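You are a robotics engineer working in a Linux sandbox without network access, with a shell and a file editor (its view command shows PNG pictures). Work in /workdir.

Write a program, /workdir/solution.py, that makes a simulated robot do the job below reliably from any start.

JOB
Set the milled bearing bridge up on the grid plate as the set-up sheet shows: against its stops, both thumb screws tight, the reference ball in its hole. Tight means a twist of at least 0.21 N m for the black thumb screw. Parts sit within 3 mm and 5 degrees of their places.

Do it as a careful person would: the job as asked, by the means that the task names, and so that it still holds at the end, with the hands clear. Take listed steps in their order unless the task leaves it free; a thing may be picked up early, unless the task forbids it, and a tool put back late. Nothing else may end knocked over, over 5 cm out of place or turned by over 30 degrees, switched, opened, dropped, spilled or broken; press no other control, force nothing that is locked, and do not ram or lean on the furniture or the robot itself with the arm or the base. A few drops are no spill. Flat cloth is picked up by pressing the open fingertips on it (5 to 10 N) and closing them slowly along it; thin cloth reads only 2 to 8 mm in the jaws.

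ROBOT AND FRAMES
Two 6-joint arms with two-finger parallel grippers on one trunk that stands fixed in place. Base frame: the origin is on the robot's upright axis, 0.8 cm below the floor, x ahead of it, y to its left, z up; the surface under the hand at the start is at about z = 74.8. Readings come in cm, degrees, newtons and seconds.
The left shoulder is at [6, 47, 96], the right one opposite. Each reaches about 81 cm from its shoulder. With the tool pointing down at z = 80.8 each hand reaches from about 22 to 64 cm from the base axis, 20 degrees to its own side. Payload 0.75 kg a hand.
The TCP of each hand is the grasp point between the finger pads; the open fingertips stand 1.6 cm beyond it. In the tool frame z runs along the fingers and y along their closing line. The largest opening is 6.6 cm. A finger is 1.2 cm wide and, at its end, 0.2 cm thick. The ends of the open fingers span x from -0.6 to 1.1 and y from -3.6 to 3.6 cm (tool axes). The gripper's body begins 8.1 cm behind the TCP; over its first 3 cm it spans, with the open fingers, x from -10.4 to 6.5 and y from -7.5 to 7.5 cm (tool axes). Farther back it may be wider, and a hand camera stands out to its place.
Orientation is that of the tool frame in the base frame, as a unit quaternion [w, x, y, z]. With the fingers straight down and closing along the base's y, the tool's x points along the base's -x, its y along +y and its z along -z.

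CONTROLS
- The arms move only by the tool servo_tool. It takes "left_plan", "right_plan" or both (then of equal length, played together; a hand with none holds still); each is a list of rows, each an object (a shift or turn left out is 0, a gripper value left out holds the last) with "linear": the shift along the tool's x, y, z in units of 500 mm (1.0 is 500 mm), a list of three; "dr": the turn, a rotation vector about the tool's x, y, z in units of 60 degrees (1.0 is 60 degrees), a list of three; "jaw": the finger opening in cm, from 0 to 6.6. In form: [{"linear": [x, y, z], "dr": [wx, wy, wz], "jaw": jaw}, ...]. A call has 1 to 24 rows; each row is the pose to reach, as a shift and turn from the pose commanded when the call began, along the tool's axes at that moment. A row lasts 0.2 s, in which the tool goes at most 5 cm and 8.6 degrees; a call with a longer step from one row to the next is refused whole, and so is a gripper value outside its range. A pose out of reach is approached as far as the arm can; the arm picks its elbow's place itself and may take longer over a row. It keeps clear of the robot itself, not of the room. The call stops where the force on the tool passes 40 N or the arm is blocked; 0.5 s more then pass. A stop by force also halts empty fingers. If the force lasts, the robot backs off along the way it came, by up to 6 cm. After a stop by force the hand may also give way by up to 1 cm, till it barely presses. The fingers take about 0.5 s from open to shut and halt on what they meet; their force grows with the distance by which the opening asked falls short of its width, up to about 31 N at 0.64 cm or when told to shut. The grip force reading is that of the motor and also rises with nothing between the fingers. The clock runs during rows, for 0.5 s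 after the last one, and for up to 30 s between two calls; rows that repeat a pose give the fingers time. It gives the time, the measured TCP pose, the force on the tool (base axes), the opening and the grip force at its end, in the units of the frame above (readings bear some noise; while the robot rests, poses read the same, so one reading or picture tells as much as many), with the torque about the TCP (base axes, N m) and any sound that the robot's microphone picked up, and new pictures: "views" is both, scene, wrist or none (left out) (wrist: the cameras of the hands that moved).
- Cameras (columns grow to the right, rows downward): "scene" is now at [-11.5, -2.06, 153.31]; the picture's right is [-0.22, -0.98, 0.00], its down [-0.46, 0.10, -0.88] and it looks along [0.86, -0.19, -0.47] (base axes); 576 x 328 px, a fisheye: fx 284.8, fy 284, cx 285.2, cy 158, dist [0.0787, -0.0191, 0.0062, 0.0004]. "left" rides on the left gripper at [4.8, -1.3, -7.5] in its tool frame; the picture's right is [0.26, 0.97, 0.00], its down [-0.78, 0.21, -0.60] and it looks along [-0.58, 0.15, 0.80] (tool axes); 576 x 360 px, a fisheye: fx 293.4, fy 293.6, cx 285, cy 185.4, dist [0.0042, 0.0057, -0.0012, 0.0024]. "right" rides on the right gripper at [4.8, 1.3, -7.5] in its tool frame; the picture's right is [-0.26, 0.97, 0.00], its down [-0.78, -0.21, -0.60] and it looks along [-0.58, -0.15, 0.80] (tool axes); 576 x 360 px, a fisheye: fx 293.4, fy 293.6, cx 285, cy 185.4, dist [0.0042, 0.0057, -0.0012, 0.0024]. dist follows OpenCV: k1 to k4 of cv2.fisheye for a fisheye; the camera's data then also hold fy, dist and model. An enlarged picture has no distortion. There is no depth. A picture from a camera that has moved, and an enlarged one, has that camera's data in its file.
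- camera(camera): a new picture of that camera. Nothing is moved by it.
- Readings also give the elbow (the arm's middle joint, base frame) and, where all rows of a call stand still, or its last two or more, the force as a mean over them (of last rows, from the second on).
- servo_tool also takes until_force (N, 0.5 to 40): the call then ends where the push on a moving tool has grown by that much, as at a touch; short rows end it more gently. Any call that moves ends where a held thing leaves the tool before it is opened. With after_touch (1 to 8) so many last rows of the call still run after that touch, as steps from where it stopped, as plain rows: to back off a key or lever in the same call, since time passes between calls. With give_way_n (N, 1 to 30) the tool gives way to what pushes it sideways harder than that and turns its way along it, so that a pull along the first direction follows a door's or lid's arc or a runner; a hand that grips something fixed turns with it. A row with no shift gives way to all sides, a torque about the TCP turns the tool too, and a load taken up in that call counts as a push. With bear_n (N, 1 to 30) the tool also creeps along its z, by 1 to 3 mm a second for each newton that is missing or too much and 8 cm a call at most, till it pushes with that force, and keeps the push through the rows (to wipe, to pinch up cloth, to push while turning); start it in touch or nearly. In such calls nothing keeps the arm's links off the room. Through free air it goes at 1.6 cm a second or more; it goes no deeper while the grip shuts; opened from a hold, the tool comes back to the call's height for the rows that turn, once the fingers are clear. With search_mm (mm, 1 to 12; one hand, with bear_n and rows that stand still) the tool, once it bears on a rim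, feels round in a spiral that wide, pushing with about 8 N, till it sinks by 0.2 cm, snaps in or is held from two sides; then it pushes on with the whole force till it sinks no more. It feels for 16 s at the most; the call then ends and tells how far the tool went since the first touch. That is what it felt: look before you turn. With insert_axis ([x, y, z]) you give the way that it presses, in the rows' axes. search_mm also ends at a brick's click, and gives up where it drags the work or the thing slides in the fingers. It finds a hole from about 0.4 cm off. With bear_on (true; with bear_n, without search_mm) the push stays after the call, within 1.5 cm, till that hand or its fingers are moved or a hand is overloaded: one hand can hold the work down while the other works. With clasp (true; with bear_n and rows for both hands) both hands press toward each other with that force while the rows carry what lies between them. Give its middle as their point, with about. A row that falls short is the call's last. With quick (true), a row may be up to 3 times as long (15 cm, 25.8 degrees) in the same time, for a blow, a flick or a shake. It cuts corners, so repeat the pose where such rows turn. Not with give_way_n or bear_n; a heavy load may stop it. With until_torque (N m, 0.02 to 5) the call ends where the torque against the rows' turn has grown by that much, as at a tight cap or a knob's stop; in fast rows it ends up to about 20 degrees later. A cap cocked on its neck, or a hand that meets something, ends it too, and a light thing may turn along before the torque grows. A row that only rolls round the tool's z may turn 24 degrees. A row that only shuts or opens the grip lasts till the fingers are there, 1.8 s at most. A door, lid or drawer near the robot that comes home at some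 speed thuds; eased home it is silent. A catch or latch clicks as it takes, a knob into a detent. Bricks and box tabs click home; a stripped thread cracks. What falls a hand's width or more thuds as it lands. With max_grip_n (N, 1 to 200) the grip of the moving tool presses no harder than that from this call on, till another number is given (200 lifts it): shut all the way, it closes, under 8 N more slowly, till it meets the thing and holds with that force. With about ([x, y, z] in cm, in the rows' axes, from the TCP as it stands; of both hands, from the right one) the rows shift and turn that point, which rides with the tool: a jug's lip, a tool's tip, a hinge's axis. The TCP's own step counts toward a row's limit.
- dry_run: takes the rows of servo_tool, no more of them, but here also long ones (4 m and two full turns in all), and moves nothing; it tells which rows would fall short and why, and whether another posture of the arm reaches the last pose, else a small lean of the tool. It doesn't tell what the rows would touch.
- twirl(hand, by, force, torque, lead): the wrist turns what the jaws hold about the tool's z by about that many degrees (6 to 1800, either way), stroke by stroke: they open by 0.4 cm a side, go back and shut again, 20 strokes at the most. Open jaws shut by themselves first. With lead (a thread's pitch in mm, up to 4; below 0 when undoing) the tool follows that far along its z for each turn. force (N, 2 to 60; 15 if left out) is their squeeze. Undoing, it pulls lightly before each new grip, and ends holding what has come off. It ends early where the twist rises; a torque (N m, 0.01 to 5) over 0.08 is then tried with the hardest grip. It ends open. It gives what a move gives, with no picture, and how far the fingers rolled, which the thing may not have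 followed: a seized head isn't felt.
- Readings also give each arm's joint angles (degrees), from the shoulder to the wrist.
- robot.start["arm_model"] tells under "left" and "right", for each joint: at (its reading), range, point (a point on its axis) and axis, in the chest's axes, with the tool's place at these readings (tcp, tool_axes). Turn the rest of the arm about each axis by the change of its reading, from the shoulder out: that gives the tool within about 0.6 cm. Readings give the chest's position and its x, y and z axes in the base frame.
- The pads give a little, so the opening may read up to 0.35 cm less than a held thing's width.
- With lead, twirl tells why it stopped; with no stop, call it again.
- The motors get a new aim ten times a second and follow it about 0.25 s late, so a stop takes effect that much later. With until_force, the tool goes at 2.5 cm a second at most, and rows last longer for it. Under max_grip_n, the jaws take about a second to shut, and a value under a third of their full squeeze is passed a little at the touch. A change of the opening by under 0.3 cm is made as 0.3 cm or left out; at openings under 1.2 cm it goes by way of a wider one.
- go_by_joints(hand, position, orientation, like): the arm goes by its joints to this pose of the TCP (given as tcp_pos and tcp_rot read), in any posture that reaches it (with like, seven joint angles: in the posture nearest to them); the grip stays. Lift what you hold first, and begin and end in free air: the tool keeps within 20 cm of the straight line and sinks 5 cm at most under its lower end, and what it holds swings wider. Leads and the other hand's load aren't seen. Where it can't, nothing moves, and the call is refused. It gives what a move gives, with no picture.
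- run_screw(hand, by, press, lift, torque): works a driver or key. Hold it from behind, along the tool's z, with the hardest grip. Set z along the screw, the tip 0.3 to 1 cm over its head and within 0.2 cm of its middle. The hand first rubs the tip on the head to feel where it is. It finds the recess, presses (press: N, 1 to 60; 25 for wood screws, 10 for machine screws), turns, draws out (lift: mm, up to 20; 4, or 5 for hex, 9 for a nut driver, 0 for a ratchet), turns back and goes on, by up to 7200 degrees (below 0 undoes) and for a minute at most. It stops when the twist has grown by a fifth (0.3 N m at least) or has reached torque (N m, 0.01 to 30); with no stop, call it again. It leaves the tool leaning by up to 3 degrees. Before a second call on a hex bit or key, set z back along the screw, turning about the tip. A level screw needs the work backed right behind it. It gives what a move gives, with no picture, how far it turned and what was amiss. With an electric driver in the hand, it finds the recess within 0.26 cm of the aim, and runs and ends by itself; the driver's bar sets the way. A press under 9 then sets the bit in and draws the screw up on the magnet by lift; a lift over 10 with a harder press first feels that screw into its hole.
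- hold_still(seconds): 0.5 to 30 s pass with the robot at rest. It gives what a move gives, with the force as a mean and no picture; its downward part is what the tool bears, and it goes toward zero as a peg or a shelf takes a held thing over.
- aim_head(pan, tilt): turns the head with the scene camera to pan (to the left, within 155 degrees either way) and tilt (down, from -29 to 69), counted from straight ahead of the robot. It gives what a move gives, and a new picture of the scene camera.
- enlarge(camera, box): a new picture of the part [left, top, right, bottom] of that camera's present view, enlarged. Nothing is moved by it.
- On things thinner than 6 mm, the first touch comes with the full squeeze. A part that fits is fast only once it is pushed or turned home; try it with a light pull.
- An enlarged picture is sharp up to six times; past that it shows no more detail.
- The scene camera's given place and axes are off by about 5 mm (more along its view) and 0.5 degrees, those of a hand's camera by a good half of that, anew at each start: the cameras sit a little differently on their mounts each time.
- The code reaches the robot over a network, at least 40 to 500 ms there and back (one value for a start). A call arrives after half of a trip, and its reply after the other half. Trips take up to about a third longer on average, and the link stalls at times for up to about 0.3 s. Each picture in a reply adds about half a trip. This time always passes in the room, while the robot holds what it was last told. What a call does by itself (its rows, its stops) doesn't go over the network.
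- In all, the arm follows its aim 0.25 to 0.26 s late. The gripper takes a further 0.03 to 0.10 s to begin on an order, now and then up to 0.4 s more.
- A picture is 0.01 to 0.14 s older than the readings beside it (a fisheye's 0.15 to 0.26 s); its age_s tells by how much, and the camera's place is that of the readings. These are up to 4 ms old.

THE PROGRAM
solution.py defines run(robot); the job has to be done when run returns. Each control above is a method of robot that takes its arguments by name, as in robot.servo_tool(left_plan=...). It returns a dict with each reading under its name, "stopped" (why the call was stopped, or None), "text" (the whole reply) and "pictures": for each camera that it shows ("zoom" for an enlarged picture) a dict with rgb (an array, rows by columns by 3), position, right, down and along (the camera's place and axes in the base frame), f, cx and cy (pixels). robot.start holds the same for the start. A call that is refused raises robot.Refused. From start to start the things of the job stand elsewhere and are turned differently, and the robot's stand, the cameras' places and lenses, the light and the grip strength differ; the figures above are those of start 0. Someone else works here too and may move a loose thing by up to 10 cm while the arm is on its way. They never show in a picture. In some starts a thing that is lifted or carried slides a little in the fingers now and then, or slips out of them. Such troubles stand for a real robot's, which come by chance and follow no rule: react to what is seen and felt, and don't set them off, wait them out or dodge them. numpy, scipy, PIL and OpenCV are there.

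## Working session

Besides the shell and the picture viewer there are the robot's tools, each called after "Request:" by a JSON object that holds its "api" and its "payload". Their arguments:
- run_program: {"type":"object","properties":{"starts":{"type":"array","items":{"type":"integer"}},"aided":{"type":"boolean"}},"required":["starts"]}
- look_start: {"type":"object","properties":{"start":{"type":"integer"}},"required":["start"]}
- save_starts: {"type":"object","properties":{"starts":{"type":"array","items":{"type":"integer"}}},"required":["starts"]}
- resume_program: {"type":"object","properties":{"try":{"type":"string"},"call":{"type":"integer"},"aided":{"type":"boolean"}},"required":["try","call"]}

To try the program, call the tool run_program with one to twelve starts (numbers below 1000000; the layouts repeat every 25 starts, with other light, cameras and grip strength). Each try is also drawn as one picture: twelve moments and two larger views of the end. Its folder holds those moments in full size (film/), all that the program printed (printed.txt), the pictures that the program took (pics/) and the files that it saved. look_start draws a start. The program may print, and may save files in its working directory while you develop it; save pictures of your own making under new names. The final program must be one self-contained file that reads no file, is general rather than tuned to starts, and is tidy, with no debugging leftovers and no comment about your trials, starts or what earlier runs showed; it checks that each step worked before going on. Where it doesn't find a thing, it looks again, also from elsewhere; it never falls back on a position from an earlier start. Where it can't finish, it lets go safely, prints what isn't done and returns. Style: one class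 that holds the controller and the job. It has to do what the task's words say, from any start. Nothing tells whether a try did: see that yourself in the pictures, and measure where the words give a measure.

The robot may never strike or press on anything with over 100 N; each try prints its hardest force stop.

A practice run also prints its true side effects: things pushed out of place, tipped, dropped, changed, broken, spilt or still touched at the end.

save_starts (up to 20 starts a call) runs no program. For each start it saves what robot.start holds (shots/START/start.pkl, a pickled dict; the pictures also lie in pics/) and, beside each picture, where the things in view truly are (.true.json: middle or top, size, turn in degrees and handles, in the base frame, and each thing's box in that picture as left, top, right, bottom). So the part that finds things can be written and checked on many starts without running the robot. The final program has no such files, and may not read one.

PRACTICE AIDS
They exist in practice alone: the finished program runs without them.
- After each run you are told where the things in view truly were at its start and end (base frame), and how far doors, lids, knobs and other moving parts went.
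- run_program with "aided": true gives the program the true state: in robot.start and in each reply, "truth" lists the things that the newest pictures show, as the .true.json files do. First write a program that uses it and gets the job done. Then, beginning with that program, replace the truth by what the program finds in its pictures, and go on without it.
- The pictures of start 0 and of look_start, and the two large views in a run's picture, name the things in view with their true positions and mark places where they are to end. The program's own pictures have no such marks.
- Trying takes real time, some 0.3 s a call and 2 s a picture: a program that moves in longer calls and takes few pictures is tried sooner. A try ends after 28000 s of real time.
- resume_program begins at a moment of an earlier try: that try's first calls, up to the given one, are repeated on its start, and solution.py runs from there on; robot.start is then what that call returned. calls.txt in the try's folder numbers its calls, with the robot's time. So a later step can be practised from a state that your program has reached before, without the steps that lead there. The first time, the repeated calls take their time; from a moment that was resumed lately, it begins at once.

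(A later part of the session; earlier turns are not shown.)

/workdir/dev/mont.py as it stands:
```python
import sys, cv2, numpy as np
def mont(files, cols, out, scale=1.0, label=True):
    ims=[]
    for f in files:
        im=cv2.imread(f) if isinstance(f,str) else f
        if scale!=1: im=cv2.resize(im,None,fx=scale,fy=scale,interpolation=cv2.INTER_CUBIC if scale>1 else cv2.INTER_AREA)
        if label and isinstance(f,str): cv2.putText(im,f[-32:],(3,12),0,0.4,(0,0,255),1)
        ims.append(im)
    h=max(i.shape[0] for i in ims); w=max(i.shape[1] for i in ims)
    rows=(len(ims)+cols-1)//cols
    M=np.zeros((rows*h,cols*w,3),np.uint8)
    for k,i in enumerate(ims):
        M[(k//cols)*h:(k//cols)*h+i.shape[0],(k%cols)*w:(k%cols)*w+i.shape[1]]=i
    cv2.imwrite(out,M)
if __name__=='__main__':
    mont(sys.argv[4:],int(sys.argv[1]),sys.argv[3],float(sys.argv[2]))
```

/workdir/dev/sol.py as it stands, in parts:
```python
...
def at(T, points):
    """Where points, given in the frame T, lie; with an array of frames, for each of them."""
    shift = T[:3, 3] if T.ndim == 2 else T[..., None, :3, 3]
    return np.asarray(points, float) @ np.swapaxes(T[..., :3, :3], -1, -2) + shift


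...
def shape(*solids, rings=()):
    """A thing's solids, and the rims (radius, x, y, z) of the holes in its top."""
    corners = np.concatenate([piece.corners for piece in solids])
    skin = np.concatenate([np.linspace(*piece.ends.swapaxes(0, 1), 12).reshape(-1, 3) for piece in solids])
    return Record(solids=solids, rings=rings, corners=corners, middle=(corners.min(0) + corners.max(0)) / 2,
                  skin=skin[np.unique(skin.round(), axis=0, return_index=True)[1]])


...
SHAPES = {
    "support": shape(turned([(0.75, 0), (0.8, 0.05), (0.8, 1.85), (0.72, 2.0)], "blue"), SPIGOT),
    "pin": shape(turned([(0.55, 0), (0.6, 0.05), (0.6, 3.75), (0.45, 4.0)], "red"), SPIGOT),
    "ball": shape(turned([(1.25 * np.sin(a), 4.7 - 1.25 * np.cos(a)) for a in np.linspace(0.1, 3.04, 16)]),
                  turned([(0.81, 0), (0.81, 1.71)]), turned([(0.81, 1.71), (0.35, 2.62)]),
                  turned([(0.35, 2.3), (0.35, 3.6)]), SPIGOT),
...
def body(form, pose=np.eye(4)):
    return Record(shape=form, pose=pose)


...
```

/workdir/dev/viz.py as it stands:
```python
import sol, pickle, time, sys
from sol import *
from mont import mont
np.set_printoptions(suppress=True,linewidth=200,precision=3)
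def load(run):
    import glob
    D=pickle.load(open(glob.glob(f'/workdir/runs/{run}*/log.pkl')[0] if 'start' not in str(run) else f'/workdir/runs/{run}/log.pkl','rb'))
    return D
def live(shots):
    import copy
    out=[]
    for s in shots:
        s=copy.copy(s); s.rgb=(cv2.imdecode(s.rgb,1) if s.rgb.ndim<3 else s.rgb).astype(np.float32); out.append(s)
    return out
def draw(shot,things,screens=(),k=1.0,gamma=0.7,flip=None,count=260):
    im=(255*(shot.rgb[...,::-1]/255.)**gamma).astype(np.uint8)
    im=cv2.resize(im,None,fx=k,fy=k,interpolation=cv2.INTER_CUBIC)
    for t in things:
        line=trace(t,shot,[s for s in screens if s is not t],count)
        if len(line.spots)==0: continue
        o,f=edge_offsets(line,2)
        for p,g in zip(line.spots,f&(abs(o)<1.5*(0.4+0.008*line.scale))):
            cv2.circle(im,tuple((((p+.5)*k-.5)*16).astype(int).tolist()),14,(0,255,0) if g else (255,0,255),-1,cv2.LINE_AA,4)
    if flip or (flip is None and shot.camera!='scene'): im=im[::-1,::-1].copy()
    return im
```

```bash
cd /workdir && for s in 34 306 308 309 310 311 312 313 314 316 317; do echo == $s; grep 'TROUBLE\|LAY' runs/050_start$s/trace.txt | cut -c1-130 | sed 's/RuntimeError: //'; done; grep -A300 'CHECKPOINT 5' runs/050_start310/trace.txt | grep -B300 'CHECKPOINT 6' | grep -v 'find \|settle\|sink' | cut -c1-150 | head -70
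```

```text
== 34
#404 TROUBLE the right arm was stopped: stopped in row 9 (right hand): the held thing left the tool; the commanded p
#495 TROUBLE the right hand did not get down
#496 TROUBLE the right arm was stopped: stopped in row 8 (right hand): the force on the tool passed its limit at 55 
#501 TROUBLE the screw has slid too far in the fingers
#527 TROUBLE the right arm was stopped: stopped in row 7 (right hand): the force on the tool passed its limit at 46 
#528 TROUBLE the right arm was stopped: stopped in row 4 (right hand): the force on the tool passed its limit at 40 
#570 TROUBLE the right hand did not get down
#575 TROUBLE the screw has slid too far in the fingers
== 306
#55 TROUBLE the left arm was stopped: stopped in row 1 (left hand): the force on the tool passed its limit at 40 N (
== 308
== 309
#313 TROUBLE the right arm was stopped: stopped in row 12 (right hand): the held thing left the tool; the commanded 
#345 TROUBLE the right hand did not get down
== 310
#164 TROUBLE the pin is not where it was expected
#207 TROUBLE the right arm was stopped: stopped in row 9 (right hand): the held thing left the tool; the commanded p
#314 TROUBLE the pin is not where it was expected
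#336 LAY DOWN
#404 TROUBLE the right arm was stopped: stopped in row 8 (right hand): the held thing left the tool; the commanded p
== 311
== 312
== 313
#350 TROUBLE the right arm was stopped: stopped in row 7 (right hand): the force on the tool passed its limit at 40 
#351 TROUBLE the right arm was stopped: stopped in row 5 (right hand): the force on the tool passed its limit at 40 
== 314
#286 TROUBLE the right hand did not get down
== 316
== 317
#297 TROUBLE the right arm was stopped: stopped in row 14 (right hand): the held thing left the tool; the commanded 
CHECKPOINT 5 call 364 t 862.3
#364 TAKE bridge right tilt 30 width 4.4 cost 0.8 [ 24.3 -22.2  -2.1   0.    0.   10.6]
   fit[100] spot bridge pose [ 24.21 -22.23  -1.98] d [-0.07 -0.06  0.07] [-0.6  0.   0.1] merit 0.66
   fit[101] spot bridge pose [ 24.19 -22.21  -2.02] d [-0.07 -0.05  0.03] [-0.3  0.3  0.2] merit 0.68
   fit[102] spot bridge pose [ 24.21 -22.24  -1.98] d [-0. -0.  0.] [-0.1  0.   0. ] merit 0.67
  #374 jaws 0 [0.   0.01 0.01] gap 4.35 F [ 1.  2. -0.]
#375 PUT bridge [-0.  -0.5  2.   0.   0.   0. ]
   grid (7, 0.16) shift [0.   0.02 0.01]
   fit[103] hand bridge pose [ 0.49 -1.07  5.46] d [ 0.1  -0.15 -0.04] [ 1.   0.5 -0.1] merit 0.72
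   gaps held [-0.1  -0.05 -0.08]
  #390 jaws 5.8 [-0. -0.  0.] gap 5.84 F [-7. 16. -4.]
   fit[104] spot bridge pose [-0.16 -0.4   2.02] d [-0.11  0.09  0.02] [ 0.3  0.  -0.3] merit 0.76
   gaps hand [-0.12 -0.11 -0.07]
   fit[105] review bridge pose [-0.18 -0.47  2.01] d [-0.03 -0.07 -0.01] [ 0.2 -0.5 -0.3] merit 0.81
   gaps seen [-0.16 -0.07  0.02] True
CHECKPOINT 6 call 396 t 931.2
```

View /workdir/runs/050_start310/film.png

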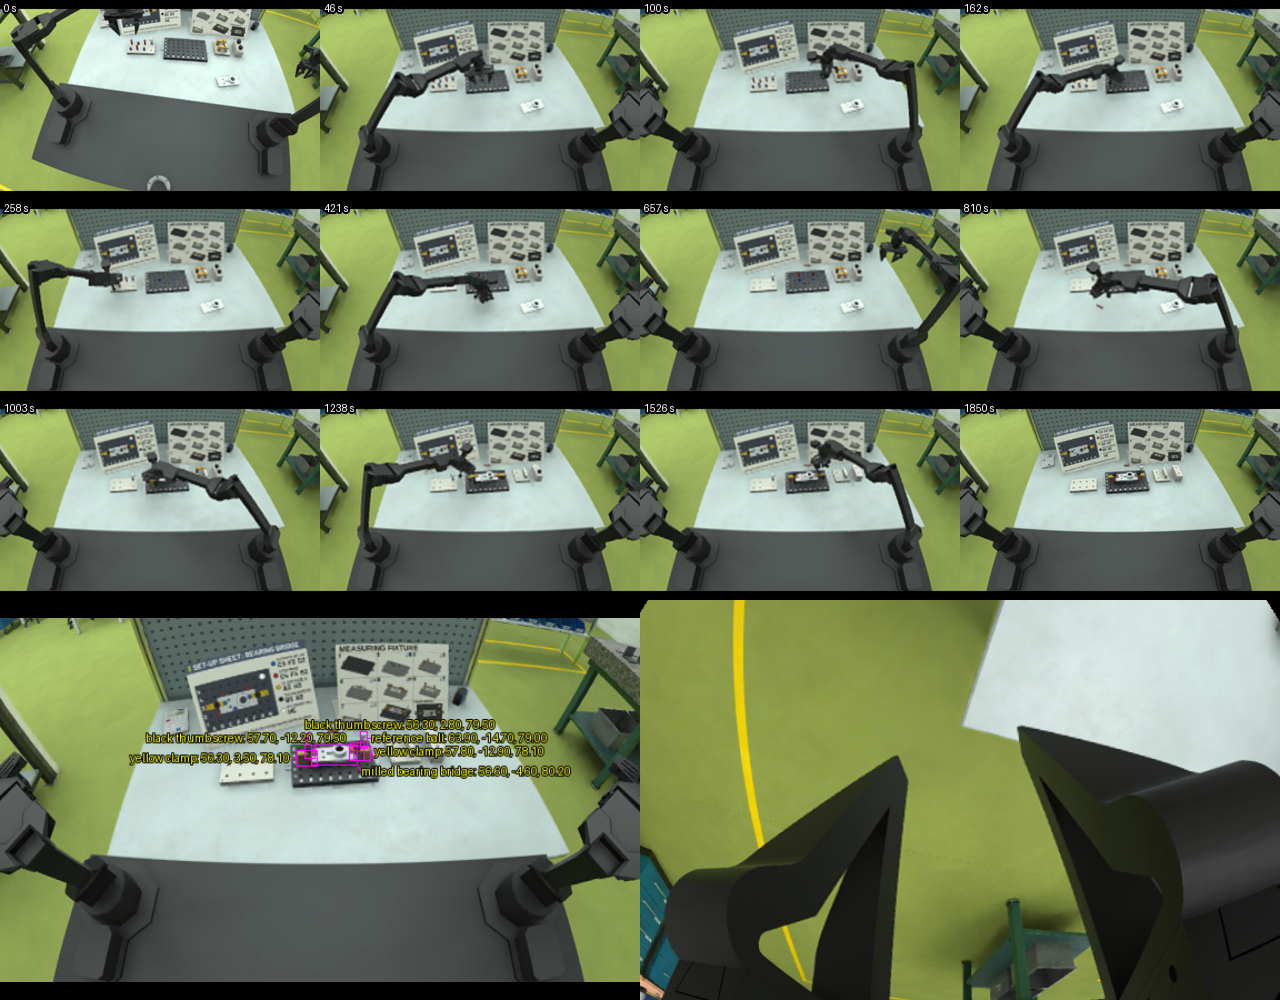

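```bash
cd /workdir/dev && python3 - <<'EOF'
from viz import *
D=load('050_start310')
last=None
for e in D['log']:
    t=[(x['name'][:8],x['centre']) for x in e['r'].get('truth',[]) if 'pin' in x['name'] and x['centre'][0]>58]
    if e['n']>355 and t and t!=last: print(e['n'],e['name'],t); last=t
EOF
cd ..; grep -A300 'CHECKPOINT 6' runs/050_start310/trace.txt | grep -B300 'CHECKPOINT 8' | grep -v 'find \|settle' | cut -c1-150 | head -70
```

```text
356 servo_tool [('red stop', [72.4, -5.9, 75.2]), ('red stop', [59.6, 0.0, 78.1])]
384 servo_tool [('red stop', [72.4, -5.9, 75.2]), ('red stop', [59.7, 0.0, 78.1])]
388 servo_tool [('red stop', [72.4, -5.9, 75.2]), ('red stop', [59.6, 0.0, 78.1])]
389 servo_tool [('red stop', [72.4, -5.9, 75.2]), ('red stop', [59.7, 0.0, 78.1])]
512 servo_tool [('red stop', [72.4, -5.9, 75.2]), ('red stop', [59.6, 0.0, 78.1])]
602 servo_tool [('red stop', [72.4, -5.9, 75.2]), ('red stop', [59.7, 0.0, 78.1])]
645 camera [('red stop', [59.7, 0.0, 78.1])]
646 enlarge [('red stop', [72.4, -5.9, 75.2]), ('red stop', [59.7, 0.0, 78.1])]
647 enlarge [('red stop', [59.7, 0.0, 78.1])]
762 camera [('red stop', [72.4, -5.9, 75.2])]
777 enlarge [('red stop', [72.4, -5.9, 75.2]), ('red stop', [59.7, 0.0, 78.1])]
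CHECKPOINT 6 call 396 t 931.2
#396 TAKE clamp right tilt 30 width 2.0 cost 0.8 [21.4  0.4 -0.3  0.   0.  -0.1]
   fit[106] spot clamp pose [21.43  0.27 -0.23] d [ 0.02 -0.11  0.06] [0.2 0.3 0.1] merit 0.86
  #402 sink [ 0.02 -0.09 -0.04] gap 3.36 F [ 0. -1. -2.]
  #403 jaws 0 [ 0.    0.03 -0.01] gap 1.96 F [-2. 21. -1.]
   !!#404 servo_tool stopped in row 8 (right hand): the held thing left the tool; the comma []
#404 TROUBLE RuntimeError: the right arm was stopped: stopped in row 8 (right hand): the held thing left the tool; the commanded pose is now the measu
  #405 jaws 3.4 [-0.02 -0.08 -0.  ] gap 3.4 F [  0. -13.   0.]
  #409 found scene clamp 6s [21.  -0.4  0.5  1.1 -0.3 -1.6] [21.4  5.8 -0.2  0.7  0.   0. ] [21.4  0.3 -0.3  0.5  0.2 -1.1] [ 25.9   0.2  -0.3  -0.5  
   fit[112] confirm clamp pose [21.3   0.09 -0.09] d [ 0.28  0.55 -0.63] [-0.2  0.4  0.3] merit 0.81
#413 TAKE clamp right tilt 30 width 6.3 cost 2.2 [21.3  0.1 -0.1  0.9  0.1 -1.3]
   fit[113] spot clamp pose [21.34  0.14 -0.16] d [ 0.05  0.07 -0.09] [0.  0.6 0.6] merit 0.77
  #418 sink [-0.05  0.05  0.04] gap 6.6 F [-0.  1. -2.]
  #419 jaws 0 [ 0.02 -0.    0.01] gap 6.21 F [-1.  4.  0.]
#420 PUT clamp [-10.5  -6.    0.    0.    0.   15. ]
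   grid (7, 0.13) shift [ 0.01 -0.03  0.01]
   fit[114] hand clamp pose [-10.37  -6.27   2.29] d [ 0.06 -0.12 -0.33] [-3.6 -1.2  0.1] merit 0.82
  #426 dip 0.54 [ 0.09 -0.08 -0.48] tip [-10.48  -6.11  -0.39] gap 6.21 F [ 8. -7. -2.]
  #427 sink [-0.02  0.03  0.08] gap 6.19 F [-8.  7.  0.]
  #428 jaws 6.6 [0.01 0.02 0.02] gap 6.6 F [-2.  1. -1.]
   fit[115] spot clamp pose [-10.46  -5.99   0.03] d [ 0.09 -0.   -0.03] [0.6 1.8 0. ] merit 0.77
#430 TAKE clamp left tilt 30 width 2.0 cost 0.8 [-10.5  -6.    0.    0.8   1.7  15. ]
   fit[116] spot clamp pose [-10.59  -5.97   0.08] d [-0.14  0.04  0.05] [-0.7 -0.1 -0. ] merit 0.83
  #439 sink [0.03 0.02 0.08] gap 3.36 F [-2. -4. -2.]
  #440 jaws 0 [ 0.01 -0.   -0.  ] gap 1.91 F [-6. -7. -0.]
#441 PUT clamp [-10.5   0.    0.    0.    0.    0. ]
   grid (11, 0.14) shift [ 0.04 -0.04  0.02]
   fit[117] hand clamp pose [-10.45  -0.1    2.66] d [ 0.03 -0.03 -0.05] [ 1.8 -0.1  0.3] merit 0.86
  #447 dip 0.27 [0.14 0.25 0.92] tip [-10.36   0.29   0.67] gap 1.91 F [ 9. 12. -1.]
  #448 dip 1.35 [-0.12 -0.23 -1.38] tip [-10.52   0.    -0.7 ] gap 1.91 F [3. 6. 0.]
  #449 sink [0.03 0.06 0.06] gap 1.91 F [13. 17. -2.]
  #450 jaws 3.4 [-0.04  0.01 -0.04] gap 3.4 F [13. 17. -3.]
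   fit[118] spot clamp pose [-10.49   0.01   0.01] d [0.02 0.   0.01] [0.5 0.1 0.2] merit 0.83
CHECKPOINT 7 call 452 t 1063.8
#452 TAKE clamp right tilt 18 width 6.3 cost 2.1 [21.4  5.8 -0.3  0.   0.  -0.3]
   fit[119] spot clamp pose [21.39  5.64 -0.18] d [-0.03 -0.14  0.12] [ 0.6 -0.1  0.2] merit 0.80
  #463 sink [ 0.06  0.02 -0.1 ] gap 6.6 F [ 2. -7. -2.]
  #464 jaws 0 [-0.01  0.02  0.01] gap 6.21 F [-4. 11.  0.]
#465 PUT clamp [10.5 -6.   0.   0.   0.  90. ]
   grid (11, 0.11) shift [-0.    0.    0.02]
   fit[120] hand clamp pose [10.49 -5.97  2.61] d [-0.05  0.07 -0.02] [-0.3  0.3  0.4] merit 0.83
  #472 dip 0.74 [ 0.04 -0.04 -0.55] tip [10.46 -6.02 -0.37] gap 6.21 F [-5. 13. -0.]
  #473 sink [0.05 0.   0.08] gap 6.21 F [-0.  3. -1.]
  #474 jaws 6.6 [ 0.01 -0.   -0.01] gap 6.6 F [-5. 15. -1.]
   fit[121] spot clamp pose [10.5  -5.94  0.15] d [0.07 0.15 0.01] [-3.4  0.5 -1.6] merit 0.75
#476 TAKE clamp right tilt 18 width 2.0 cost 0.7 [10.5 -5.9  0.1 -2.3  3.  88.3]
   fit[122] spot clamp pose [10.46 -5.98  0.08] d [-0.1  -0.02 -0.11] [-1.1 -0.4  1.2] merit 0.81
  #481 sink [0.01 0.03 0.05] gap 3.4 F [ 1.  0. -3.]
  #482 jaws 0 [-0.02  0.    0.01] gap 1.96 F [-0.  1. -1.]
#483 PUT clamp [ 10.5   0.    0.    0.    0.  180. ]
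   grid (9, 0.17) shift [ 0.01 -0.02  0.01]
   fit[123] hand clamp pose [10.47 -0.16  1.93] d [ 0.    0.04 -0.04] [ 0.1 -0.1 -0.3] merit 0.84
  #491 dip 0.77 [ 0.02 -0.12 -0.88] tip [10.5  -0.03 -0.62] gap 1.96 F [-6. 14. -2.]
  #492 sink [0.04 0.03 0.21] gap 1.96 F [  8. -19.  -1.]
  #493 jaws 3.4 [-0.04  0.08  0.2 ] gap 3.36 F [-1.  1.  1.]
   fit[124] spot clamp pose [10.46 -0.03  0.02] d [-0.03 -0.08  0.03] [0.1 0.2 1.1] merit 0.86
CHECKPOINT 8 call 495 t 1158.7
```

```bash
cd /workdir/dev && python3 - <<'EOF'
from viz import *
D=load('050_start310')
last=None
for e in D['log']:
    t=sorted([x['centre'] for x in e['r'].get('truth',[]) if 'pin' in x['name']])
    if 140<e['n']<357 and t and (last is None or len(t)==len(last) and np.abs(np.array(t)-last).max()>1 or len(t)>len(last)): print(e['n'],e['name'][:5],at(D['state']['base'],t).round(1).tolist()); last=t
EOF
cd ..; grep -A400 'CHECKPOINT 3' runs/050_start310/trace.txt | grep -B400 'CHECKPOINT 5' | grep -v 'find \|settle\|sink\|grid' | cut -c1-140 | head -70
```

```text
141 enlar [[-30.0, -3.9, 1.0], [-34.2, 0.9, 1.0], [-4.9, 2.6, 1.3]]
148 servo [[-30.1, -3.8, 3.7], [-34.2, 0.9, 1.0], [-4.9, 2.6, 1.3]]
149 servo [[-11.4, -6.7, 4.5], [-34.2, 0.9, 1.0], [-4.9, 2.6, 1.3]]
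152 servo [[-11.0, -6.7, 3.1], [-34.2, 0.9, 1.0], [-4.9, 2.6, 1.3]]
154 servo [[-9.1, -4.2, 0.4], [-34.2, 0.9, 1.0], [-4.9, 2.6, 1.3]]
180 servo [[-9.2, -4.2, 3.0], [-34.2, 0.9, 1.0], [-4.9, 2.6, 1.3]]
181 servo [[-0.3, -16.3, 0.5], [-34.2, 0.9, 1.0], [-4.9, 2.6, 1.3]]
184 servo [[-0.1, -16.3, -1.6], [-34.2, 0.9, 1.0], [-4.9, 2.6, 1.3]]
198 servo [[-0.1, -16.5, 0.9], [-34.2, 0.9, 1.0], [-4.9, 2.6, 1.3]]
199 servo [[-0.1, -10.3, 6.9], [-34.2, 0.9, 1.0], [-4.9, 2.6, 1.3]]
200 servo [[-34.2, 0.9, 1.0], [-4.9, 2.6, 1.3], [2.7, 3.4, 7.0]]
201 servo [[-34.2, 0.9, 1.0], [-4.9, 2.6, 1.3], [2.7, 3.5, 4.3]]
204 servo [[-34.2, 0.9, 1.0], [-4.9, 2.6, 1.3], [4.1, 2.5, 2.7]]
207 servo [[-34.2, 0.9, 1.0], [-4.9, 2.6, 1.3], [2.1, 15.2, -1.6]]
228 servo [[-34.2, 0.9, 3.6], [-4.9, 2.6, 1.3], [2.1, 14.9, -1.6]]
229 servo [[-11.0, -6.5, 9.1], [-4.9, 2.6, 1.3], [2.1, 14.9, -1.6]]
230 servo [[-10.9, -6.5, 3.9], [-4.9, 2.6, 1.3], [2.1, 14.9, -1.6]]
233 servo [[-10.9, -6.3, 2.8], [-4.9, 2.6, 1.3], [2.1, 14.9, -1.6]]
235 servo [[-10.9, -6.4, 1.3], [-4.9, 2.6, 1.3], [2.1, 14.9, -1.6]]
249 servo [[-11.1, -6.2, 4.3], [-4.9, 2.6, 1.3], [2.1, 14.9, -1.6]]
250 servo [[-4.9, 2.6, 1.3], [4.3, 2.6, 3.9], [2.1, 14.9, -1.6]]
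253 servo [[-4.9, 2.6, 1.3], [4.2, 2.5, 2.6], [2.1, 14.9, -1.6]]
260 servo [[-4.9, 2.6, 1.3], [4.1, 2.6, 1.3], [2.1, 14.9, -1.6]]
303 servo [[-4.9, 2.6, 1.3], [4.1, 2.6, 3.8], [2.1, 14.9, -1.6]]
304 servo [[0.4, 1.0, 8.5], [-4.9, 2.6, 1.3], [2.1, 14.9, -1.6]]
305 servo [[-7.9, -3.8, 8.9], [-4.9, 2.6, 1.3], [2.1, 14.9, -1.6]]
306 servo [[-7.7, -3.9, 5.2], [-4.9, 2.6, 1.3], [2.1, 14.9, -1.6]]
309 servo [[-7.9, -3.6, 4.1], [-4.9, 2.6, 1.3], [2.1, 14.9, -1.6]]
312 servo [[-8.0, -3.8, 0.4], [-4.9, 2.6, 1.3], [2.1, 14.9, -1.6]]
336 servo [[-7.7, -3.9, 2.9], [-4.9, 2.6, 1.3], [2.1, 14.9, -1.6]]
337 servo [[-18.3, -18.9, 0.7], [-4.9, 2.6, 1.3], [2.1, 14.9, -1.6]]
338 servo [[-18.5, -18.9, -1.2], [-4.9, 2.6, 1.3], [2.1, 14.9, -1.6]]
354 servo [[-18.0, -18.2, 0.9], [-4.9, 2.6, 1.3], [2.1, 14.9, -1.6]]
355 servo [[-13.0, -5.7, 3.2], [-4.9, 2.6, 1.3], [2.1, 14.9, -1.6]]
356 servo [[-8.0, -3.2, 3.2], [-4.9, 2.6, 1.3], [2.1, 14.9, -1.6]]
CHECKPOINT 3 call 141 t 322.8
#141 TAKE pin left tilt 18 width 1.2 cost 0.7 [-29.6  -3.4  -0.3   0.    0.   -1.7]
   fit[15] spot pin pose [-29.66  -3.32  -0.27] d [-0.07  0.03  0.04] [ 0.1 -0.  -0.6] merit 0.64
   fit[16] spot pin pose [-29.43  -2.83  -0.7 ] d [ 0.12  0.45 -0.39] [ 2.9 -1.6  1. ] merit 0.76
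  #147 jaws 0 [ 0.14 -0.02  0.  ] gap 1.03 F [-2. -2. -1.]
#148 PUT pin [-10.5  -6.    0.    0.    0.    0. ]
   fit[17] hand pin pose [-10.89  -6.02   2.65] d [-0.28 -0.11  0.02] [ 0.8  0.2 -0.2] merit 0.72
  #153 dip 0.70 [-0.03  0.   -0.57] tip [-10.52  -6.06  -0.37] gap 1.06 F [10.  8. -1.]
  #154 jaws 2.6 [-0.06 -0.02 -0.26] gap 2.65 F [13. 11. -3.]
   fit[18] spot pin pose [-10.41  -5.92   0.05] d [0.09 0.07 0.05] [0.5 0.  0.1] merit 0.16
   fit[19] spot pin pose [-10.01  -5.29   0.41] d [0.45 0.59 0.4 ] [ 4.4 -1.4  0.5] merit 0.38
   fit[20] spot pin pose [-9.8  -5.09  0.45] d [0.2  0.12 0.03] [ 3.3 -0.2  0.6] merit 0.47
#156 TAKE pin right tilt 38 width 1.2 cost 1.2 [-9.8 -5.1  0.4  7.6 -1.6  1. ]
   fit[21] spot pin pose [-9.3  -5.46  0.26] d [ 0.52 -0.38 -0.19] [0.4 0.5 0.3] merit 0.05
   fit[22] spot pin pose [-9.72 -7.2   0.19] d [ 0.09 -2.17 -0.27] [2.3 0.1 0.4] merit 0.00
   fit[23] spot pin pose [-7.68 -6.05  0.03] d [ 1.66 -0.61 -0.23] [0.9 1.4 0.8] merit 0.20
#164 TROUBLE RuntimeError: the pin is not where it was expected
  #165 jaws 2.6 [0. 0. 0.] gap 2.55 F [-7.  7. -3.]
  #170 found scene pin 1s [ -9.6  -5.    0.6 -41.2  83.   39.9] [ -9.7  -7.8   3.7 -43.9  86.   41.2] [-9.1 -4.6  0.8 11.9 26.3 -2.3] [-4.9 
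   fit[29] confirm pin pose [-9.67 -4.91  0.66] d [-0.07  0.07  0.09] [-0.1 -0.2 -0.2] merit 0.86
#174 TAKE pin left tilt 128 width 1.2 cost 6.3 [ -9.7  -4.9   0.7 -41.2  82.9  39.6]
   fit[30] spot pin pose [-9.7  -5.01  0.62] d [-0.02 -0.1  -0.03] [-0.  -0.1  0. ] merit 0.92
  #179 jaws 0 [-0.02 -0.01 -0.01] gap 1.06 F [-1. -1. -1.]
#180 PUT pin [ -1.4 -16.   -1.4   0.   90.    0. ]
   fit[31] hand pin pose [ -1.46 -15.91   0.68] d [-0.02  0.09 -0.01] [ 0.6 -0.2  2. ] merit 0.90
  #185 jaws 2.6 [ 0.06 -0.03  0.05] gap 2.65 F [ 8.  6. -2.]
   fit[32] spot pin pose [ -1.29 -16.13  -1.44] d [ 0.16 -0.08 -0.01] [-0.2  0.4  1.9] merit 0.90
#187 TAKE pin right tilt 52 width 1.2 cost 5.3 [ -1.3 -16.1  -1.4  -1.6  90.4   1.3]
   fit[33] spot pin pose [ -1.23 -16.2   -1.43] d [ 0.06 -0.08 -0.01] [-0.1  1.1 -0.4] merit 0.90
  #197 jaws 0 [ 0.    0.01 -0.  ] gap 1.08 F [ 0.  2. -0.]
#198 PUT pin [4.5 3.  0.  0.  0.  0. ]
   fit[34] hand pin pose [3.51 3.49 3.61] d [-0.61  0.28  0.74] [ 7.2 13.2  0.2] merit 0.34
   fit[35] hand pin pose [2.39 4.2  3.26] d [-1.4   0.77  0.22] [16.5 27.7  0.2] merit 0.96
   !!#207 servo_tool stopped in row 9 (right hand): the held thing left the tool; the comma []
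#207 TROUBLE RuntimeError: the right arm was stopped: stopped in row 9 (right hand): the held thing left the tool; the commanded pose is now
  #208 jaws 2.6 [-0.06  0.16  0.77] gap 2.6 F [-8. 18. -5.]
  #213 found scene pin 1s [ -4.5   3.1   3.7  71.7  64.  -73.8] [-4.9 -1.4  4.2  0.3  0.3 -0.4] [ -4.8  -0.8   3.9 -67.6  73.1  63.7]
   fit[41] confirm pin pose [-4.46  3.55  3.39] d [-0.12  0.52 -0.43] [ 4.8 -0.8 -6.1] merit 0.16
   fit[42] confirm pin pose [-4.49  3.06  3.7 ] d [0. 0. 0.] [0. 0. 0.] merit 0.00
   fit[43] confirm pin pose [-4.09  4.99  2.28] d [ 0.09  1.52 -1.05] [ -2.4   0.5 -11.5] merit 0.14
   fit[44] confirm pin pose [-5.93  0.93  2.24] d [-1.01  2.35 -1.97] [ 0.2 -0.4 -0.2] merit 0.42
   fit[45] confirm pin pose [-4.86  2.5   0.4 ] d [ 0.09  4.   -3.81] [-2.8  0.8  2.2] merit 0.73
   fit[46] confirm pin pose [-5.14 -0.35  3.  ] d [-0.21  0.4  -0.86] [ 1.  -0.4 -3.5] merit 0.14
   fit[47] confirm pin pose [-4.84  2.54  0.69] d [ 0.62  3.1  -3.22] [ -0.2   2.5 -26.2] merit 0.42
   fit[48] confirm pin pose [-4.7   2.77  0.41] d [ 0.14  0.23 -0.32] [-0.9  1.1  0.1] merit 0.50
#222 TAKE pin left tilt 18 width 1.2 cost 0.7 [-33.8   1.5  -0.3   0.    0.    1.2]
   fit[49] spot pin pose [-33.93   1.45  -0.27] d [-0.13 -0.01  0.03] [ 0.1  0.2 -0.2] merit 0.96
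  #227 jaws 0 [ 0.02 -0.01  0.01] gap 1.06 F [0. 0. 0.]
#228 PUT pin [-10.5  -6.    0.    0.    0.    0. ]
   fit[50] hand pin pose [-10.52  -5.98   2.62] d [-0.03 -0.03  0.05] [-0.3 -0.3 -0.2] merit 0.98
  #234 dip 0.90 [-0.06 -0.15 -0.71] tip [-10.54  -6.02  -0.3 ] gap 1.06 F [-5. -5. -2.]
  #235 jaws 2.6 [-0.04 -0.01  0.11] gap 2.55 F [-9. -9. -1.]
   fit[51] spot pin pose [-10.51  -5.93  -0.01] d [-0.01  0.06 -0.01] [ 0.1 -0.1  0.5] merit 0.98
#237 TAKE pin right tilt 38 width 1.2 cost 1.2 [-10.5  -5.9  -0.    0.1  -0.1   0.5]
   fit[52] spot pin pose [-10.57  -5.91  -0.07] d [-0.06  0.03 -0.06] [-0.3 -0.   0.2] merit 0.96
  #248 jaws 0 [0.03 0.03 0.01] gap 1.06 F [-2.  2.  0.]
#249 PUT pin [4.5 3.  0.  0.  0.  0. ]
   fit[53] hand pin pose [4.65 2.98 2.67] d [ 0.02 -0.02  0.06] [ 0.4  0.2 -0. ] merit 0.95
  #255 dip 1.01 [ 0.1  -0.09 -0.75] tip [ 4.55  3.1  -0.13] gap 1.06 F [  7. -10.   2.]
  #256 dip 0.62 [-0.12  0.06  0.04] tip [ 4.4  3.2 -0.1] gap 1.06 F [-7. 12.  3.]
  #259 dip 0.80 [ 0.08 -0.12 -0.72] tip [ 4.54  2.91 -0.34] gap 1.06 F [ 2. -4. -2.]
  #260 jaws 2.6 [ 0.01 -0.01 -0.  ] gap 2.55 F [-3.  4. -1.]
   fit[54] spot pin pose [ 4.52  2.96 -0.07] d [ 0.02 -0.03 -0.07] [-0.3 -0.2 -0.1] merit 0.97
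CHECKPOINT 4 call 262 t 610.9
  #266 found scene pin 1s [  4.5   3.    3.8  77.9  59.7 -77.4] [ 3.6 -1.2  4.4  6.6 -1.6 -1.2] [-4.9 -1.2  4.3  6.8 -0.4  0.4]
   fit[60] confirm pin pose [4.3  3.76 3.07] d [ 0.2   0.78 -0.57] [-6.1  1.7 16.1] merit 0.16
   fit[61] confirm pin pose [3.54 6.22 0.23] d [-0.26  3.28 -3.5 ] [-2.6 -0.6 28.4] merit 0.72
  #274 found scene pin 1s [ 3.6 -1.2  4.4  6.8 -1.   0.2] [-4.9 -1.4  4.2 -0.2  0.3  0.2]
   fit[67] confirm pin pose [ 5.11 -0.36  3.12] d [ 1.56  0.96 -1.24] [-5.6  1.4  0.4] merit 0.24
   fit[68] confirm pin pose [4.86 1.49 2.21] d [ 1.39  2.51 -2.19] [ 6.8  5.  -1.1] merit 0.46
```

```bash
cd /workdir/dev && cat src/40_fit.py mont.py; python3 - <<'EOF'
from viz import *
D=load('050_start310')
ims=[]
for i in (15,16,17,34,35,61):
    k=D['keep'][i]; s=live(k['shots'])[0]
    ims.append(draw(s,[body(SHAPES[k['kind']],k['pose'])],k['screens'],k=420/s.rgb.shape[0]))
cv2.imwrite('/tmp/a.png',np.vstack([np.hstack(ims[:3]),np.hstack(ims[3:])]))
EOF
```

```text
# ---------------------------------------------------------------- fitting shapes to pictures

def colours_of(rgb):
    """Masks of the pixels that have no particular colour, or one of COLOURS."""
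    some = rgb[::8, ::8].reshape(-1, 3) + 1
    cast = some[some.min(1) > 0.65 * some.max(1)].sum(0) + 1000
    even = cv2.GaussianBlur(rgb, (0, 0), 1.0) * (cast.mean() / cast / 255)
    hue, richness, light = cv2.split(cv2.cvtColor(even, cv2.COLOR_RGB2HSV))
    return np.array([np.zeros(hue.shape, bool),
                     (np.abs(wrap(hue - 212)) < 30) & (richness > 0.3) & (light > 0.13),
                     (np.abs(wrap(hue - 358)) < 28) & (richness > 0.36) & (light > 0.1),
                     (np.abs(wrap(hue - 45)) < 18) & (richness > 0.45) & (light > 0.12),
                     light < 0.33])


def edge_map(shot):
    """For eight directions, each pixel's distance from the nearest edge that runs that way; and the colour masks."""
    if not hasattr(shot, "cache"):
        smooth = cv2.GaussianBlur(np.sqrt(shot.rgb + 12), (0, 0), 1.1) * 40
        gx, gy = cv2.Sobel(smooth, cv2.CV_32F, 1, 0), cv2.Sobel(smooth, cv2.CV_32F, 0, 1)
        noise = max(np.median(np.hypot(gx, gy)), 7)
        edges = cv2.Canny(gx.astype(np.int16), gy.astype(np.int16), 2.5 * noise, 4.2 * noise, L2gradient=True) > 0
        twice = np.degrees(np.arctan2(2 * (gx * gy).sum(2), (gx * gx - gy * gy).sum(2)))
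        apart = [cv2.distanceTransform((~(edges & (np.abs(wrap(twice - 45 * k)) < 42))).astype(np.uint8), cv2.DIST_L2, 3)
                 for k in range(8)]
        shot.cache = np.array(apart), colours_of(shot.rgb)
    return shot.cache


def trace(thing, shot, screens, count=260, border=4):
    """The part of a thing's outline that the picture should show."""
    eye = shot.pose[:3, 3]
    points, along, out, colours = outline(thing, eye, count)
    R = thing.pose[:3, :3]
    points, along, out = at(thing.pose, points), along @ R.T, out @ R.T
    spots = pixels(shot, points)
    run = pixels(shot, points + 0.01 * along) - spots
    normals = unit(run)[:, ::-1] * [1, -1]
    outward = np.sign(((pixels(shot, points + 0.01 * out) - spots) * normals).sum(1))
    scale = shot.focal[0] / length(points - eye)
    keep = (inside(shot, spots, border) & (length(run) > 0.003 * scale) & ~hidden_by([thing], eye, points, -0.012)
            & ~hidden_by([*screens, *shot.screens], eye, points, 0.06))
    return Record(shot=shot, points=points[keep], spots=spots[keep], normals=normals[keep], scale=scale[keep],
                  outward=outward[keep], colours=(colours * (outward != 0))[keep], shown=keep.mean(),
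                  bins=np.round(bearing(normals[keep]) / 22.5).astype(int) % 8)


def lookup(stack, layer, spots):
    column, row = np.moveaxis(np.clip(spots + 0.5, 0, np.array(stack.shape[:0:-1]) - 1).astype(int), -1, 0)
    return stack[layer, row, column]


def closeness(line, spots, slack):
    """How well each point of an outline, moved to these pixels, lies on an edge of the picture (0 to 1)."""
    return np.exp(-0.5 * (lookup(edge_map(line.shot)[0], line.bins, spots) / slack) ** 2)


def agreement(line, spots, slack):
    """How well an outline, moved to these pixels, lies on the picture's edges and round its colour (0 to 1)."""
    edges, tinted = closeness(line, spots, slack).mean(-1), line.colours > 0
    if tinted.sum() < 5:
        return edges
    within = (spots - line.normals * (0.2 * line.scale * line.outward)[:, None])[..., tinted, :]
    return edges * np.clip(0.15 + 1.3 * lookup(edge_map(line.shot)[1], line.colours[tinted], within).mean(-1), 0, 1)


def sightings(form, stances, shot, wanted):
    """The likeliest poses of a thing in the picture. Each of the stances may be shifted sideways to wanted places."""
    colour = form.solids[0].colour
    apart, masks = edge_map(shot)
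    telling = cv2.erode(masks[colour].astype(np.uint8), np.ones((3, 3))) if colour else (apart.min(0) < 1).astype(np.uint8)
    tile = int(min(0.22 * shot.focal[0], 192))
    spots = np.argwhere(cv2.dilate(telling, np.ones((41, 41)))[::4, ::4])[:, ::-1] * 4
    tiles = spots // tile @ [1, 100]
    found = []
    for stance, ground in stances:
        middle = at(stance, form.middle)
        places = on_level(shot, spots, middle[2])
        fitting = wanted(places, ground) & (rays(shot, spots)[:, 2] < -0.3)
        for number in np.unique(tiles[fitting]):
            members = np.flatnonzero(fitting & (tiles == number))
            centre = places[members].mean(0)
            line = trace(body(form, frame(centre - middle) @ stance), shot, [body(GROUND, frame([0, 0, ground]))], 90, -999)
            if len(line.spots) >= 30:
                moved = line.spots + (spots[members] - pixels(shot, centre))[:, None]
                merit = agreement(line, moved, 2 + 0.015 * np.ptp(line.spots, axis=0).max())
                for _ in range(3):
                    place = places[members[merit.argmax()]]
                    found.append((merit.max(), frame(place - middle) @ stance, ground))
                    merit[length(places[members] - place) < 2] = 0
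    return sorted(found, key=lambda entry: -entry[0])


def peeping(shot, edge, obstacles):
    """The pose of the bridge's slab if the picture shows both sides of a corner of it, or else None.

    The corner is looked for in front of the edge, a frame whose x leads out from under what hides the rest.
    """
    shifts = np.arange(-3, 3, 0.15)[:, None] * edge[:3, 1]
    best, record = None, 3
    for R, out, along in product(rot("z", np.arange(0, 180, 4)), np.arange(0, 8, 0.2), (-6, 0, 6)):
        corner = R @ SLAB.corners[np.argmax(SLAB.corners @ R[0])]
        pose = edge @ frame([out - corner[0], along - corner[1], 0], R)
        line = trace(body(SLAB, pose), shot, [], border=-999)
        if len(line.spots) >= 12:
            spots = pixels(shot, line.points + shifts[:, None])
            votes = closeness(line, spots, 0.1 * line.scale) * inside(shot, spots) - 0.45
            end = np.abs(at(inverse(pose), line.points)[:, 0]) > SLAB.corners[:, 0].max() - 0.01
            merit = np.sqrt((votes @ end).clip(0) * (votes @ ~end).clip(0))
            pose = frame(shifts[merit.argmax()]) @ pose
            if merit.max() > record and distance_to(obstacles, at(pose, SLAB.skin)).min() > 0:
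                best, record = pose, merit.max()
    return best


def edge_offsets(line, reach):
    """How far across the outline the picture's edge lies at each point, in pixels, and whether there is one."""
    steps = np.arange(-reach - 1.5, reach + 1.6, 0.5)
    across = line.spots[:, None] + steps[:, None] * line.normals[:, None]
    along = line.normals[:, None, ::-1] * [1, -1]
    profile = np.mean([sample(line.shot.rgb, across + k * along) for k in (-2, -1, 0, 1, 2)], 0)
    slope = length(profile[:, 4:] + profile[:, 3:-1] - profile[:, 1:-3] - profile[:, :-4])
    before, here, after, steps = slope[:, :-2], slope[:, 1:-1], slope[:, 2:], steps[3:-3]
    merit = np.sqrt(here) * (here >= before) * (here > after) * (here > 12) * np.exp(-(steps / reach) ** 2)
    best = np.arange(len(merit)), merit.argmax(1)
    bend = np.minimum(before[best] - 2 * here[best] + after[best], -1e-6)
    return steps[best[1]] + np.clip(0.25 * (before[best] - after[best]) / bend, -0.5, 0.5), merit[best] > 0


def fit_body(thing, shots, doubt, screens=(), pivot=None):
    """Fits a thing's outline to the pictures.

    doubt is how far it may be off: along and about the axes of pivot, a frame fixed to the thing.
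    Gives the pose, how well the pictures confirm it and how much of the outline shows (both 0 to 1).
    """
    doubt = np.array(doubt, float)
    pivot = np.eye(4) if pivot is None else pivot
    random = np.random.default_rng(0)

    def posed(x):
        return thing.pose @ pivot @ nudge(x[:6] * doubt) @ inverse(pivot)

    def traces(x):
        pose = posed(x)
        lines = [trace(body(thing.shape, pose), shot, screens) for shot in shots]
        lines = [line for line in lines if len(line.spots) >= 12]
        for line in lines:
            moved = [at(posed(x + step) @ inverse(pose), line.points) for step in 0.01 * np.eye(7)[:6]]
            line.slopes = (pixels(line.shot, np.array(moved)) - line.spots) / 0.01
        return lines

    x, cloud = np.zeros(7), np.eye(6)
    for stage in range(5):
        lines = traces(x)
        if not lines:
            return Record(pose=thing.pose, merit=0.0, shown=0.0)
        tries = random.multivariate_normal(np.zeros(6), cloud, 2500 if stage == 0 else 800)
        merit = -0.004 * ((x[:6] + tries) ** 2).sum(1)
        for line in lines:
            moves = np.tensordot(tries, line.slopes, 1)
            merit += agreement(line, line.spots + moves, max(0.25 * moves.std(), 1.2)) / len(lines)
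        best = tries[np.argsort(-merit)[:25]]
        x[:6] += best[0]
        cloud = 0.5 * (best - best[0]).T @ (best - best[0]) / len(best)
    for reach in (5, 3, 2, 2):
        lines = traces(x) or lines
        offsets, found = (np.concatenate(part) for part in zip(*(edge_offsets(line, reach) for line in lines)))
        J = np.concatenate([np.c_[(line.slopes * line.normals).sum(2).T, 0.006 * line.scale * line.outward] for line in lines])
        noise = np.concatenate([0.4 + 0.008 * line.scale for line in lines])
        step = np.zeros(7)
        for width in np.linspace(reach, 1.2, 5):
            weight = found / (1 + ((offsets - J @ step) / (width * noise)) ** 2) ** 2 / (2.5 * noise) ** 2
            step = np.linalg.solve(J.T * weight @ J + np.eye(7), J.T * weight @ offsets - x)
        x += step
    lines = traces(x) or lines
    merit = np.mean([agreement(line, line.spots, 1.2 + 0.015 * line.scale) * min(len(line.spots) / 50, 1) for line in lines])
    return Record(pose=posed(x), merit=merit, shown=np.mean([line.shown for line in lines]))
import sys, cv2, numpy as np
def mont(files, cols, out, scale=1.0, label=True):
    ims=[]
    for f in files:
        im=cv2.imread(f) if isinstance(f,str) else f
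        if scale!=1: im=cv2.resize(im,None,fx=scale,fy=scale,interpolation=cv2.INTER_CUBIC if scale>1 else cv2.INTER_AREA)
        if label and isinstance(f,str): cv2.putText(im,f[-32:],(3,12),0,0.4,(0,0,255),1)
        ims.append(im)
    h=max(i.shape[0] for i in ims); w=max(i.shape[1] for i in ims)
    rows=(len(ims)+cols-1)//cols
    M=np.zeros((rows*h,cols*w,3),np.uint8)
    for k,i in enumerate(ims):
        M[(k//cols)*h:(k//cols)*h+i.shape[0],(k%cols)*w:(k%cols)*w+i.shape[1]]=i
    cv2.imwrite(out,M)
if __name__=='__main__':
    mont(sys.argv[4:],int(sys.argv[1]),sys.argv[3],float(sys.argv[2]))
```

View /tmp/a.png

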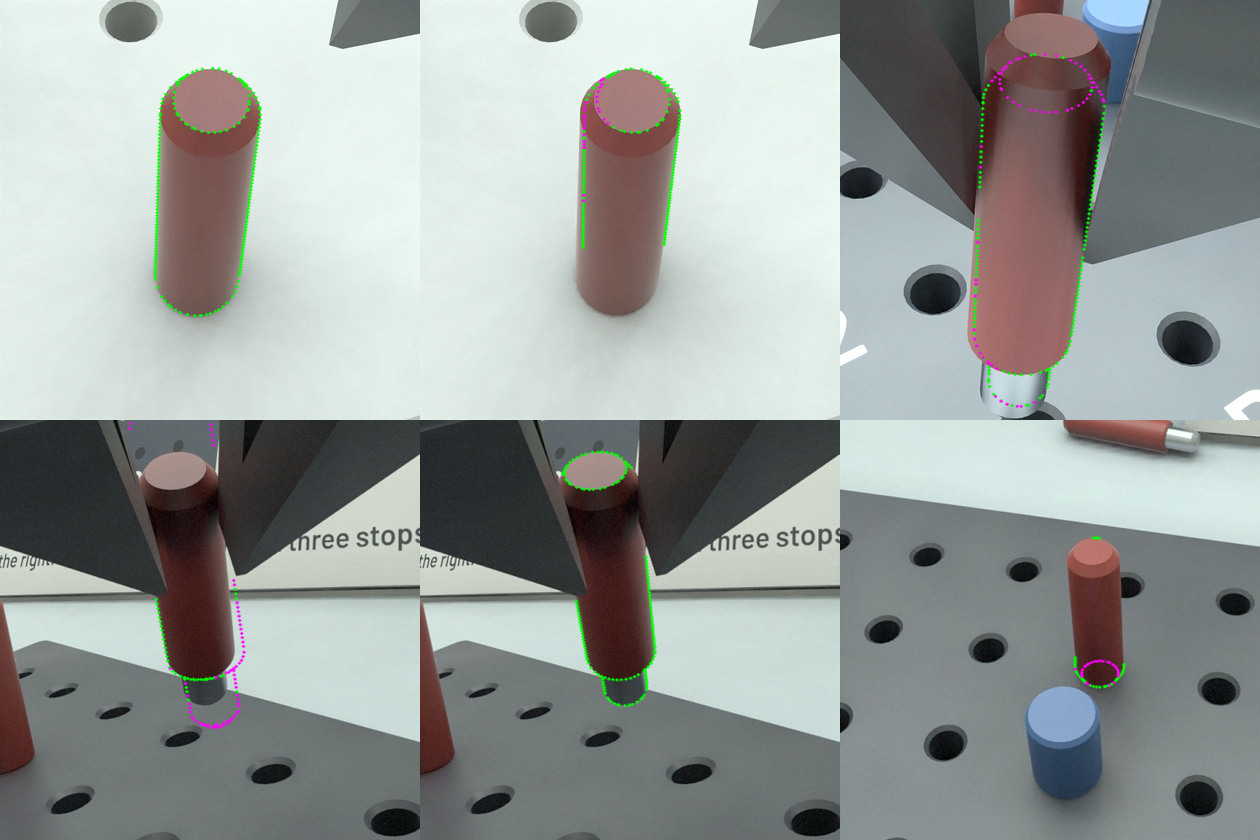

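```bash
cd /workdir && grep -B9 -A3 '#350 TROUBLE' runs/050_start313/trace.txt | cut -c1-150; echo; grep -B5 '#55 TROUBLE' runs/050_start306/trace.txt | cut -c1-150; echo; sed -n '/#48[0-9] PUT screw/,/#5[89][0-9] TAKE/p' runs/050_start34/trace.txt | grep -v 'find \|grid\|!!' | cut -c1-150 | head -60;  grep -B7 'TROUBLE.*get down' runs/050_start314/trace.txt runs/050_start309/trace.txt -h | cut -c1-150
```

```text
   grid None shift [0. 0. 0.]
   fit[42] hand screw pose [-4.61 -3.51 11.05] d [ 0.01 -0.1   0.03] [ 0.8 -0.  -0.1] merit 0.82
   fit[43] hand clamp pose [-10.46  -0.06   0.09] d [ 0.05 -0.1   0.07] [ 0.5  0.3 -0.2] merit 0.78
  #345 settle [-0.06  0.01 -0.19] turn [ 0.1  0.  -0.1] q [46. 59. 41.  2. 35. -1.] gap 2.66 F [ 3. -5. -0.]
  #346 dip 0.90 [ 0.   -0.06 -0.68] tip [-7.53 -0.26  4.18] gap 2.66 F [ 6. -7.  1.]
  #347 dip 0.60 [ 0.04 -0.04 -0.79] tip [-7.46 -0.32  3.39] gap 2.66 F [-11.  13.  -1.]
  #348 sink [-0.07  0.06 -0.04] gap 2.66 F [  9. -12.  -2.]
   !!#350 servo_tool stopped in row 7 (right hand): the force on the tool passed its limit  []
  #350 sink [-0.02 -0.22  0.18] gap 2.66 F [-3.  3.  0.]
#350 TROUBLE RuntimeError: the right arm was stopped: stopped in row 7 (right hand): the force on the tool passed its limit at 40 N (the readings are 
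   !!#351 servo_tool stopped in row 5 (right hand): the force on the tool passed its limit  []
#351 TROUBLE RuntimeError: the right arm was stopped: stopped in row 5 (right hand): the force on the tool passed its limit at 40 N (the readings are 
#353 PUT screw [-7.5  0.   4.2  0.   0.   0. ]

#48 TAKE support left tilt 30 width 1.6 cost 0.8 [-29.6   1.5  -0.3   0.    0.   -2.2]
   fit[0] spot support pose [-29.57   1.29  -0.3 ] d [ 0.04 -0.21 -0.  ] [ 0.2 -0.2 -0.9] merit 0.93
  #53 settle [-0.05 -0.07 -0.16] turn [-0.3  0.1 -0.2] q [-28.  29. 105.  44.  30. -82.] gap 3.0 F [2. 1. 1.]
  #54 sink [ 0.01 -0.07  0.01] gap 3.0 F [ 2.  2. -1.]
   !!#55 servo_tool stopped in row 1 (left hand): the force on the tool passed its limit a []
#55 TROUBLE RuntimeError: the left arm was stopped: stopped in row 1 (left hand): the force on the tool passed its limit at 40 N (the readings are fro

  #274 jaws 3.4 [-0.04 -0.03 -0.03] gap 3.42 F [-5. -7. -1.]
   fit[33] spot clamp pose [-10.47   0.08   0.01] d [0.02 0.07 0.02] [ 0.4 -0.2  0.1] merit 0.83
CHECKPOINT 7 call 276 t 580.9
#276 TAKE clamp right tilt 18 width 6.3 cost 2.1 [21.4  5.8 -0.3  0.   0.  -0.3]
   fit[34] spot clamp pose [21.42  5.6  -0.19] d [-0.04 -0.18  0.12] [ 0.6 -0.2  0.3] merit 0.83
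  #285 settle [ 0.13  0.07 -0.1 ] [ 0.02 -0.01  0.26] turn [ 0.1  0.1 -0. ] q [20. 56. 48. -4. 56. 19.] gap 6.55 F [-4. 15. -3.]
  #286 sink [0.07 0.03 0.48] gap 6.55 F [  6. -18.   0.]
#286 TROUBLE RuntimeError: the right hand did not get down
--
  #338 sink [-0.01 -0.08  0.09] gap 2.66 F [-5.  6. -2.]
  #339 jaws 4.2 [-0.04 -0.02  0.03] gap 4.23 F [-5.  9. -2.]
   fit[47] spot screw pose [-7.49  0.05  4.65] d [ 0.03  0.03 -0.05] [-1.2 -1.  -0.4] merit 0.68
#341 TURN right [166.56  96.56] tilt 30
   fit[48] spot screw pose [-7.52  0.01  4.66] d [-0.01 -0.07  0.01] [-1.1 -0.6  0.1] merit 0.70
  #344 settle [-0.1  -0.11 -0.34] turn [ 0.1 -0.2 -0.1] q [ 36.  60.  38.  24.  61. -48.] gap 4.23 F [-3.  5.  1.]
  #345 sink [-0.13  0.1   0.63] gap 4.23 F [ 14. -21.   0.]
#345 TROUBLE RuntimeError: the right hand did not get down
```

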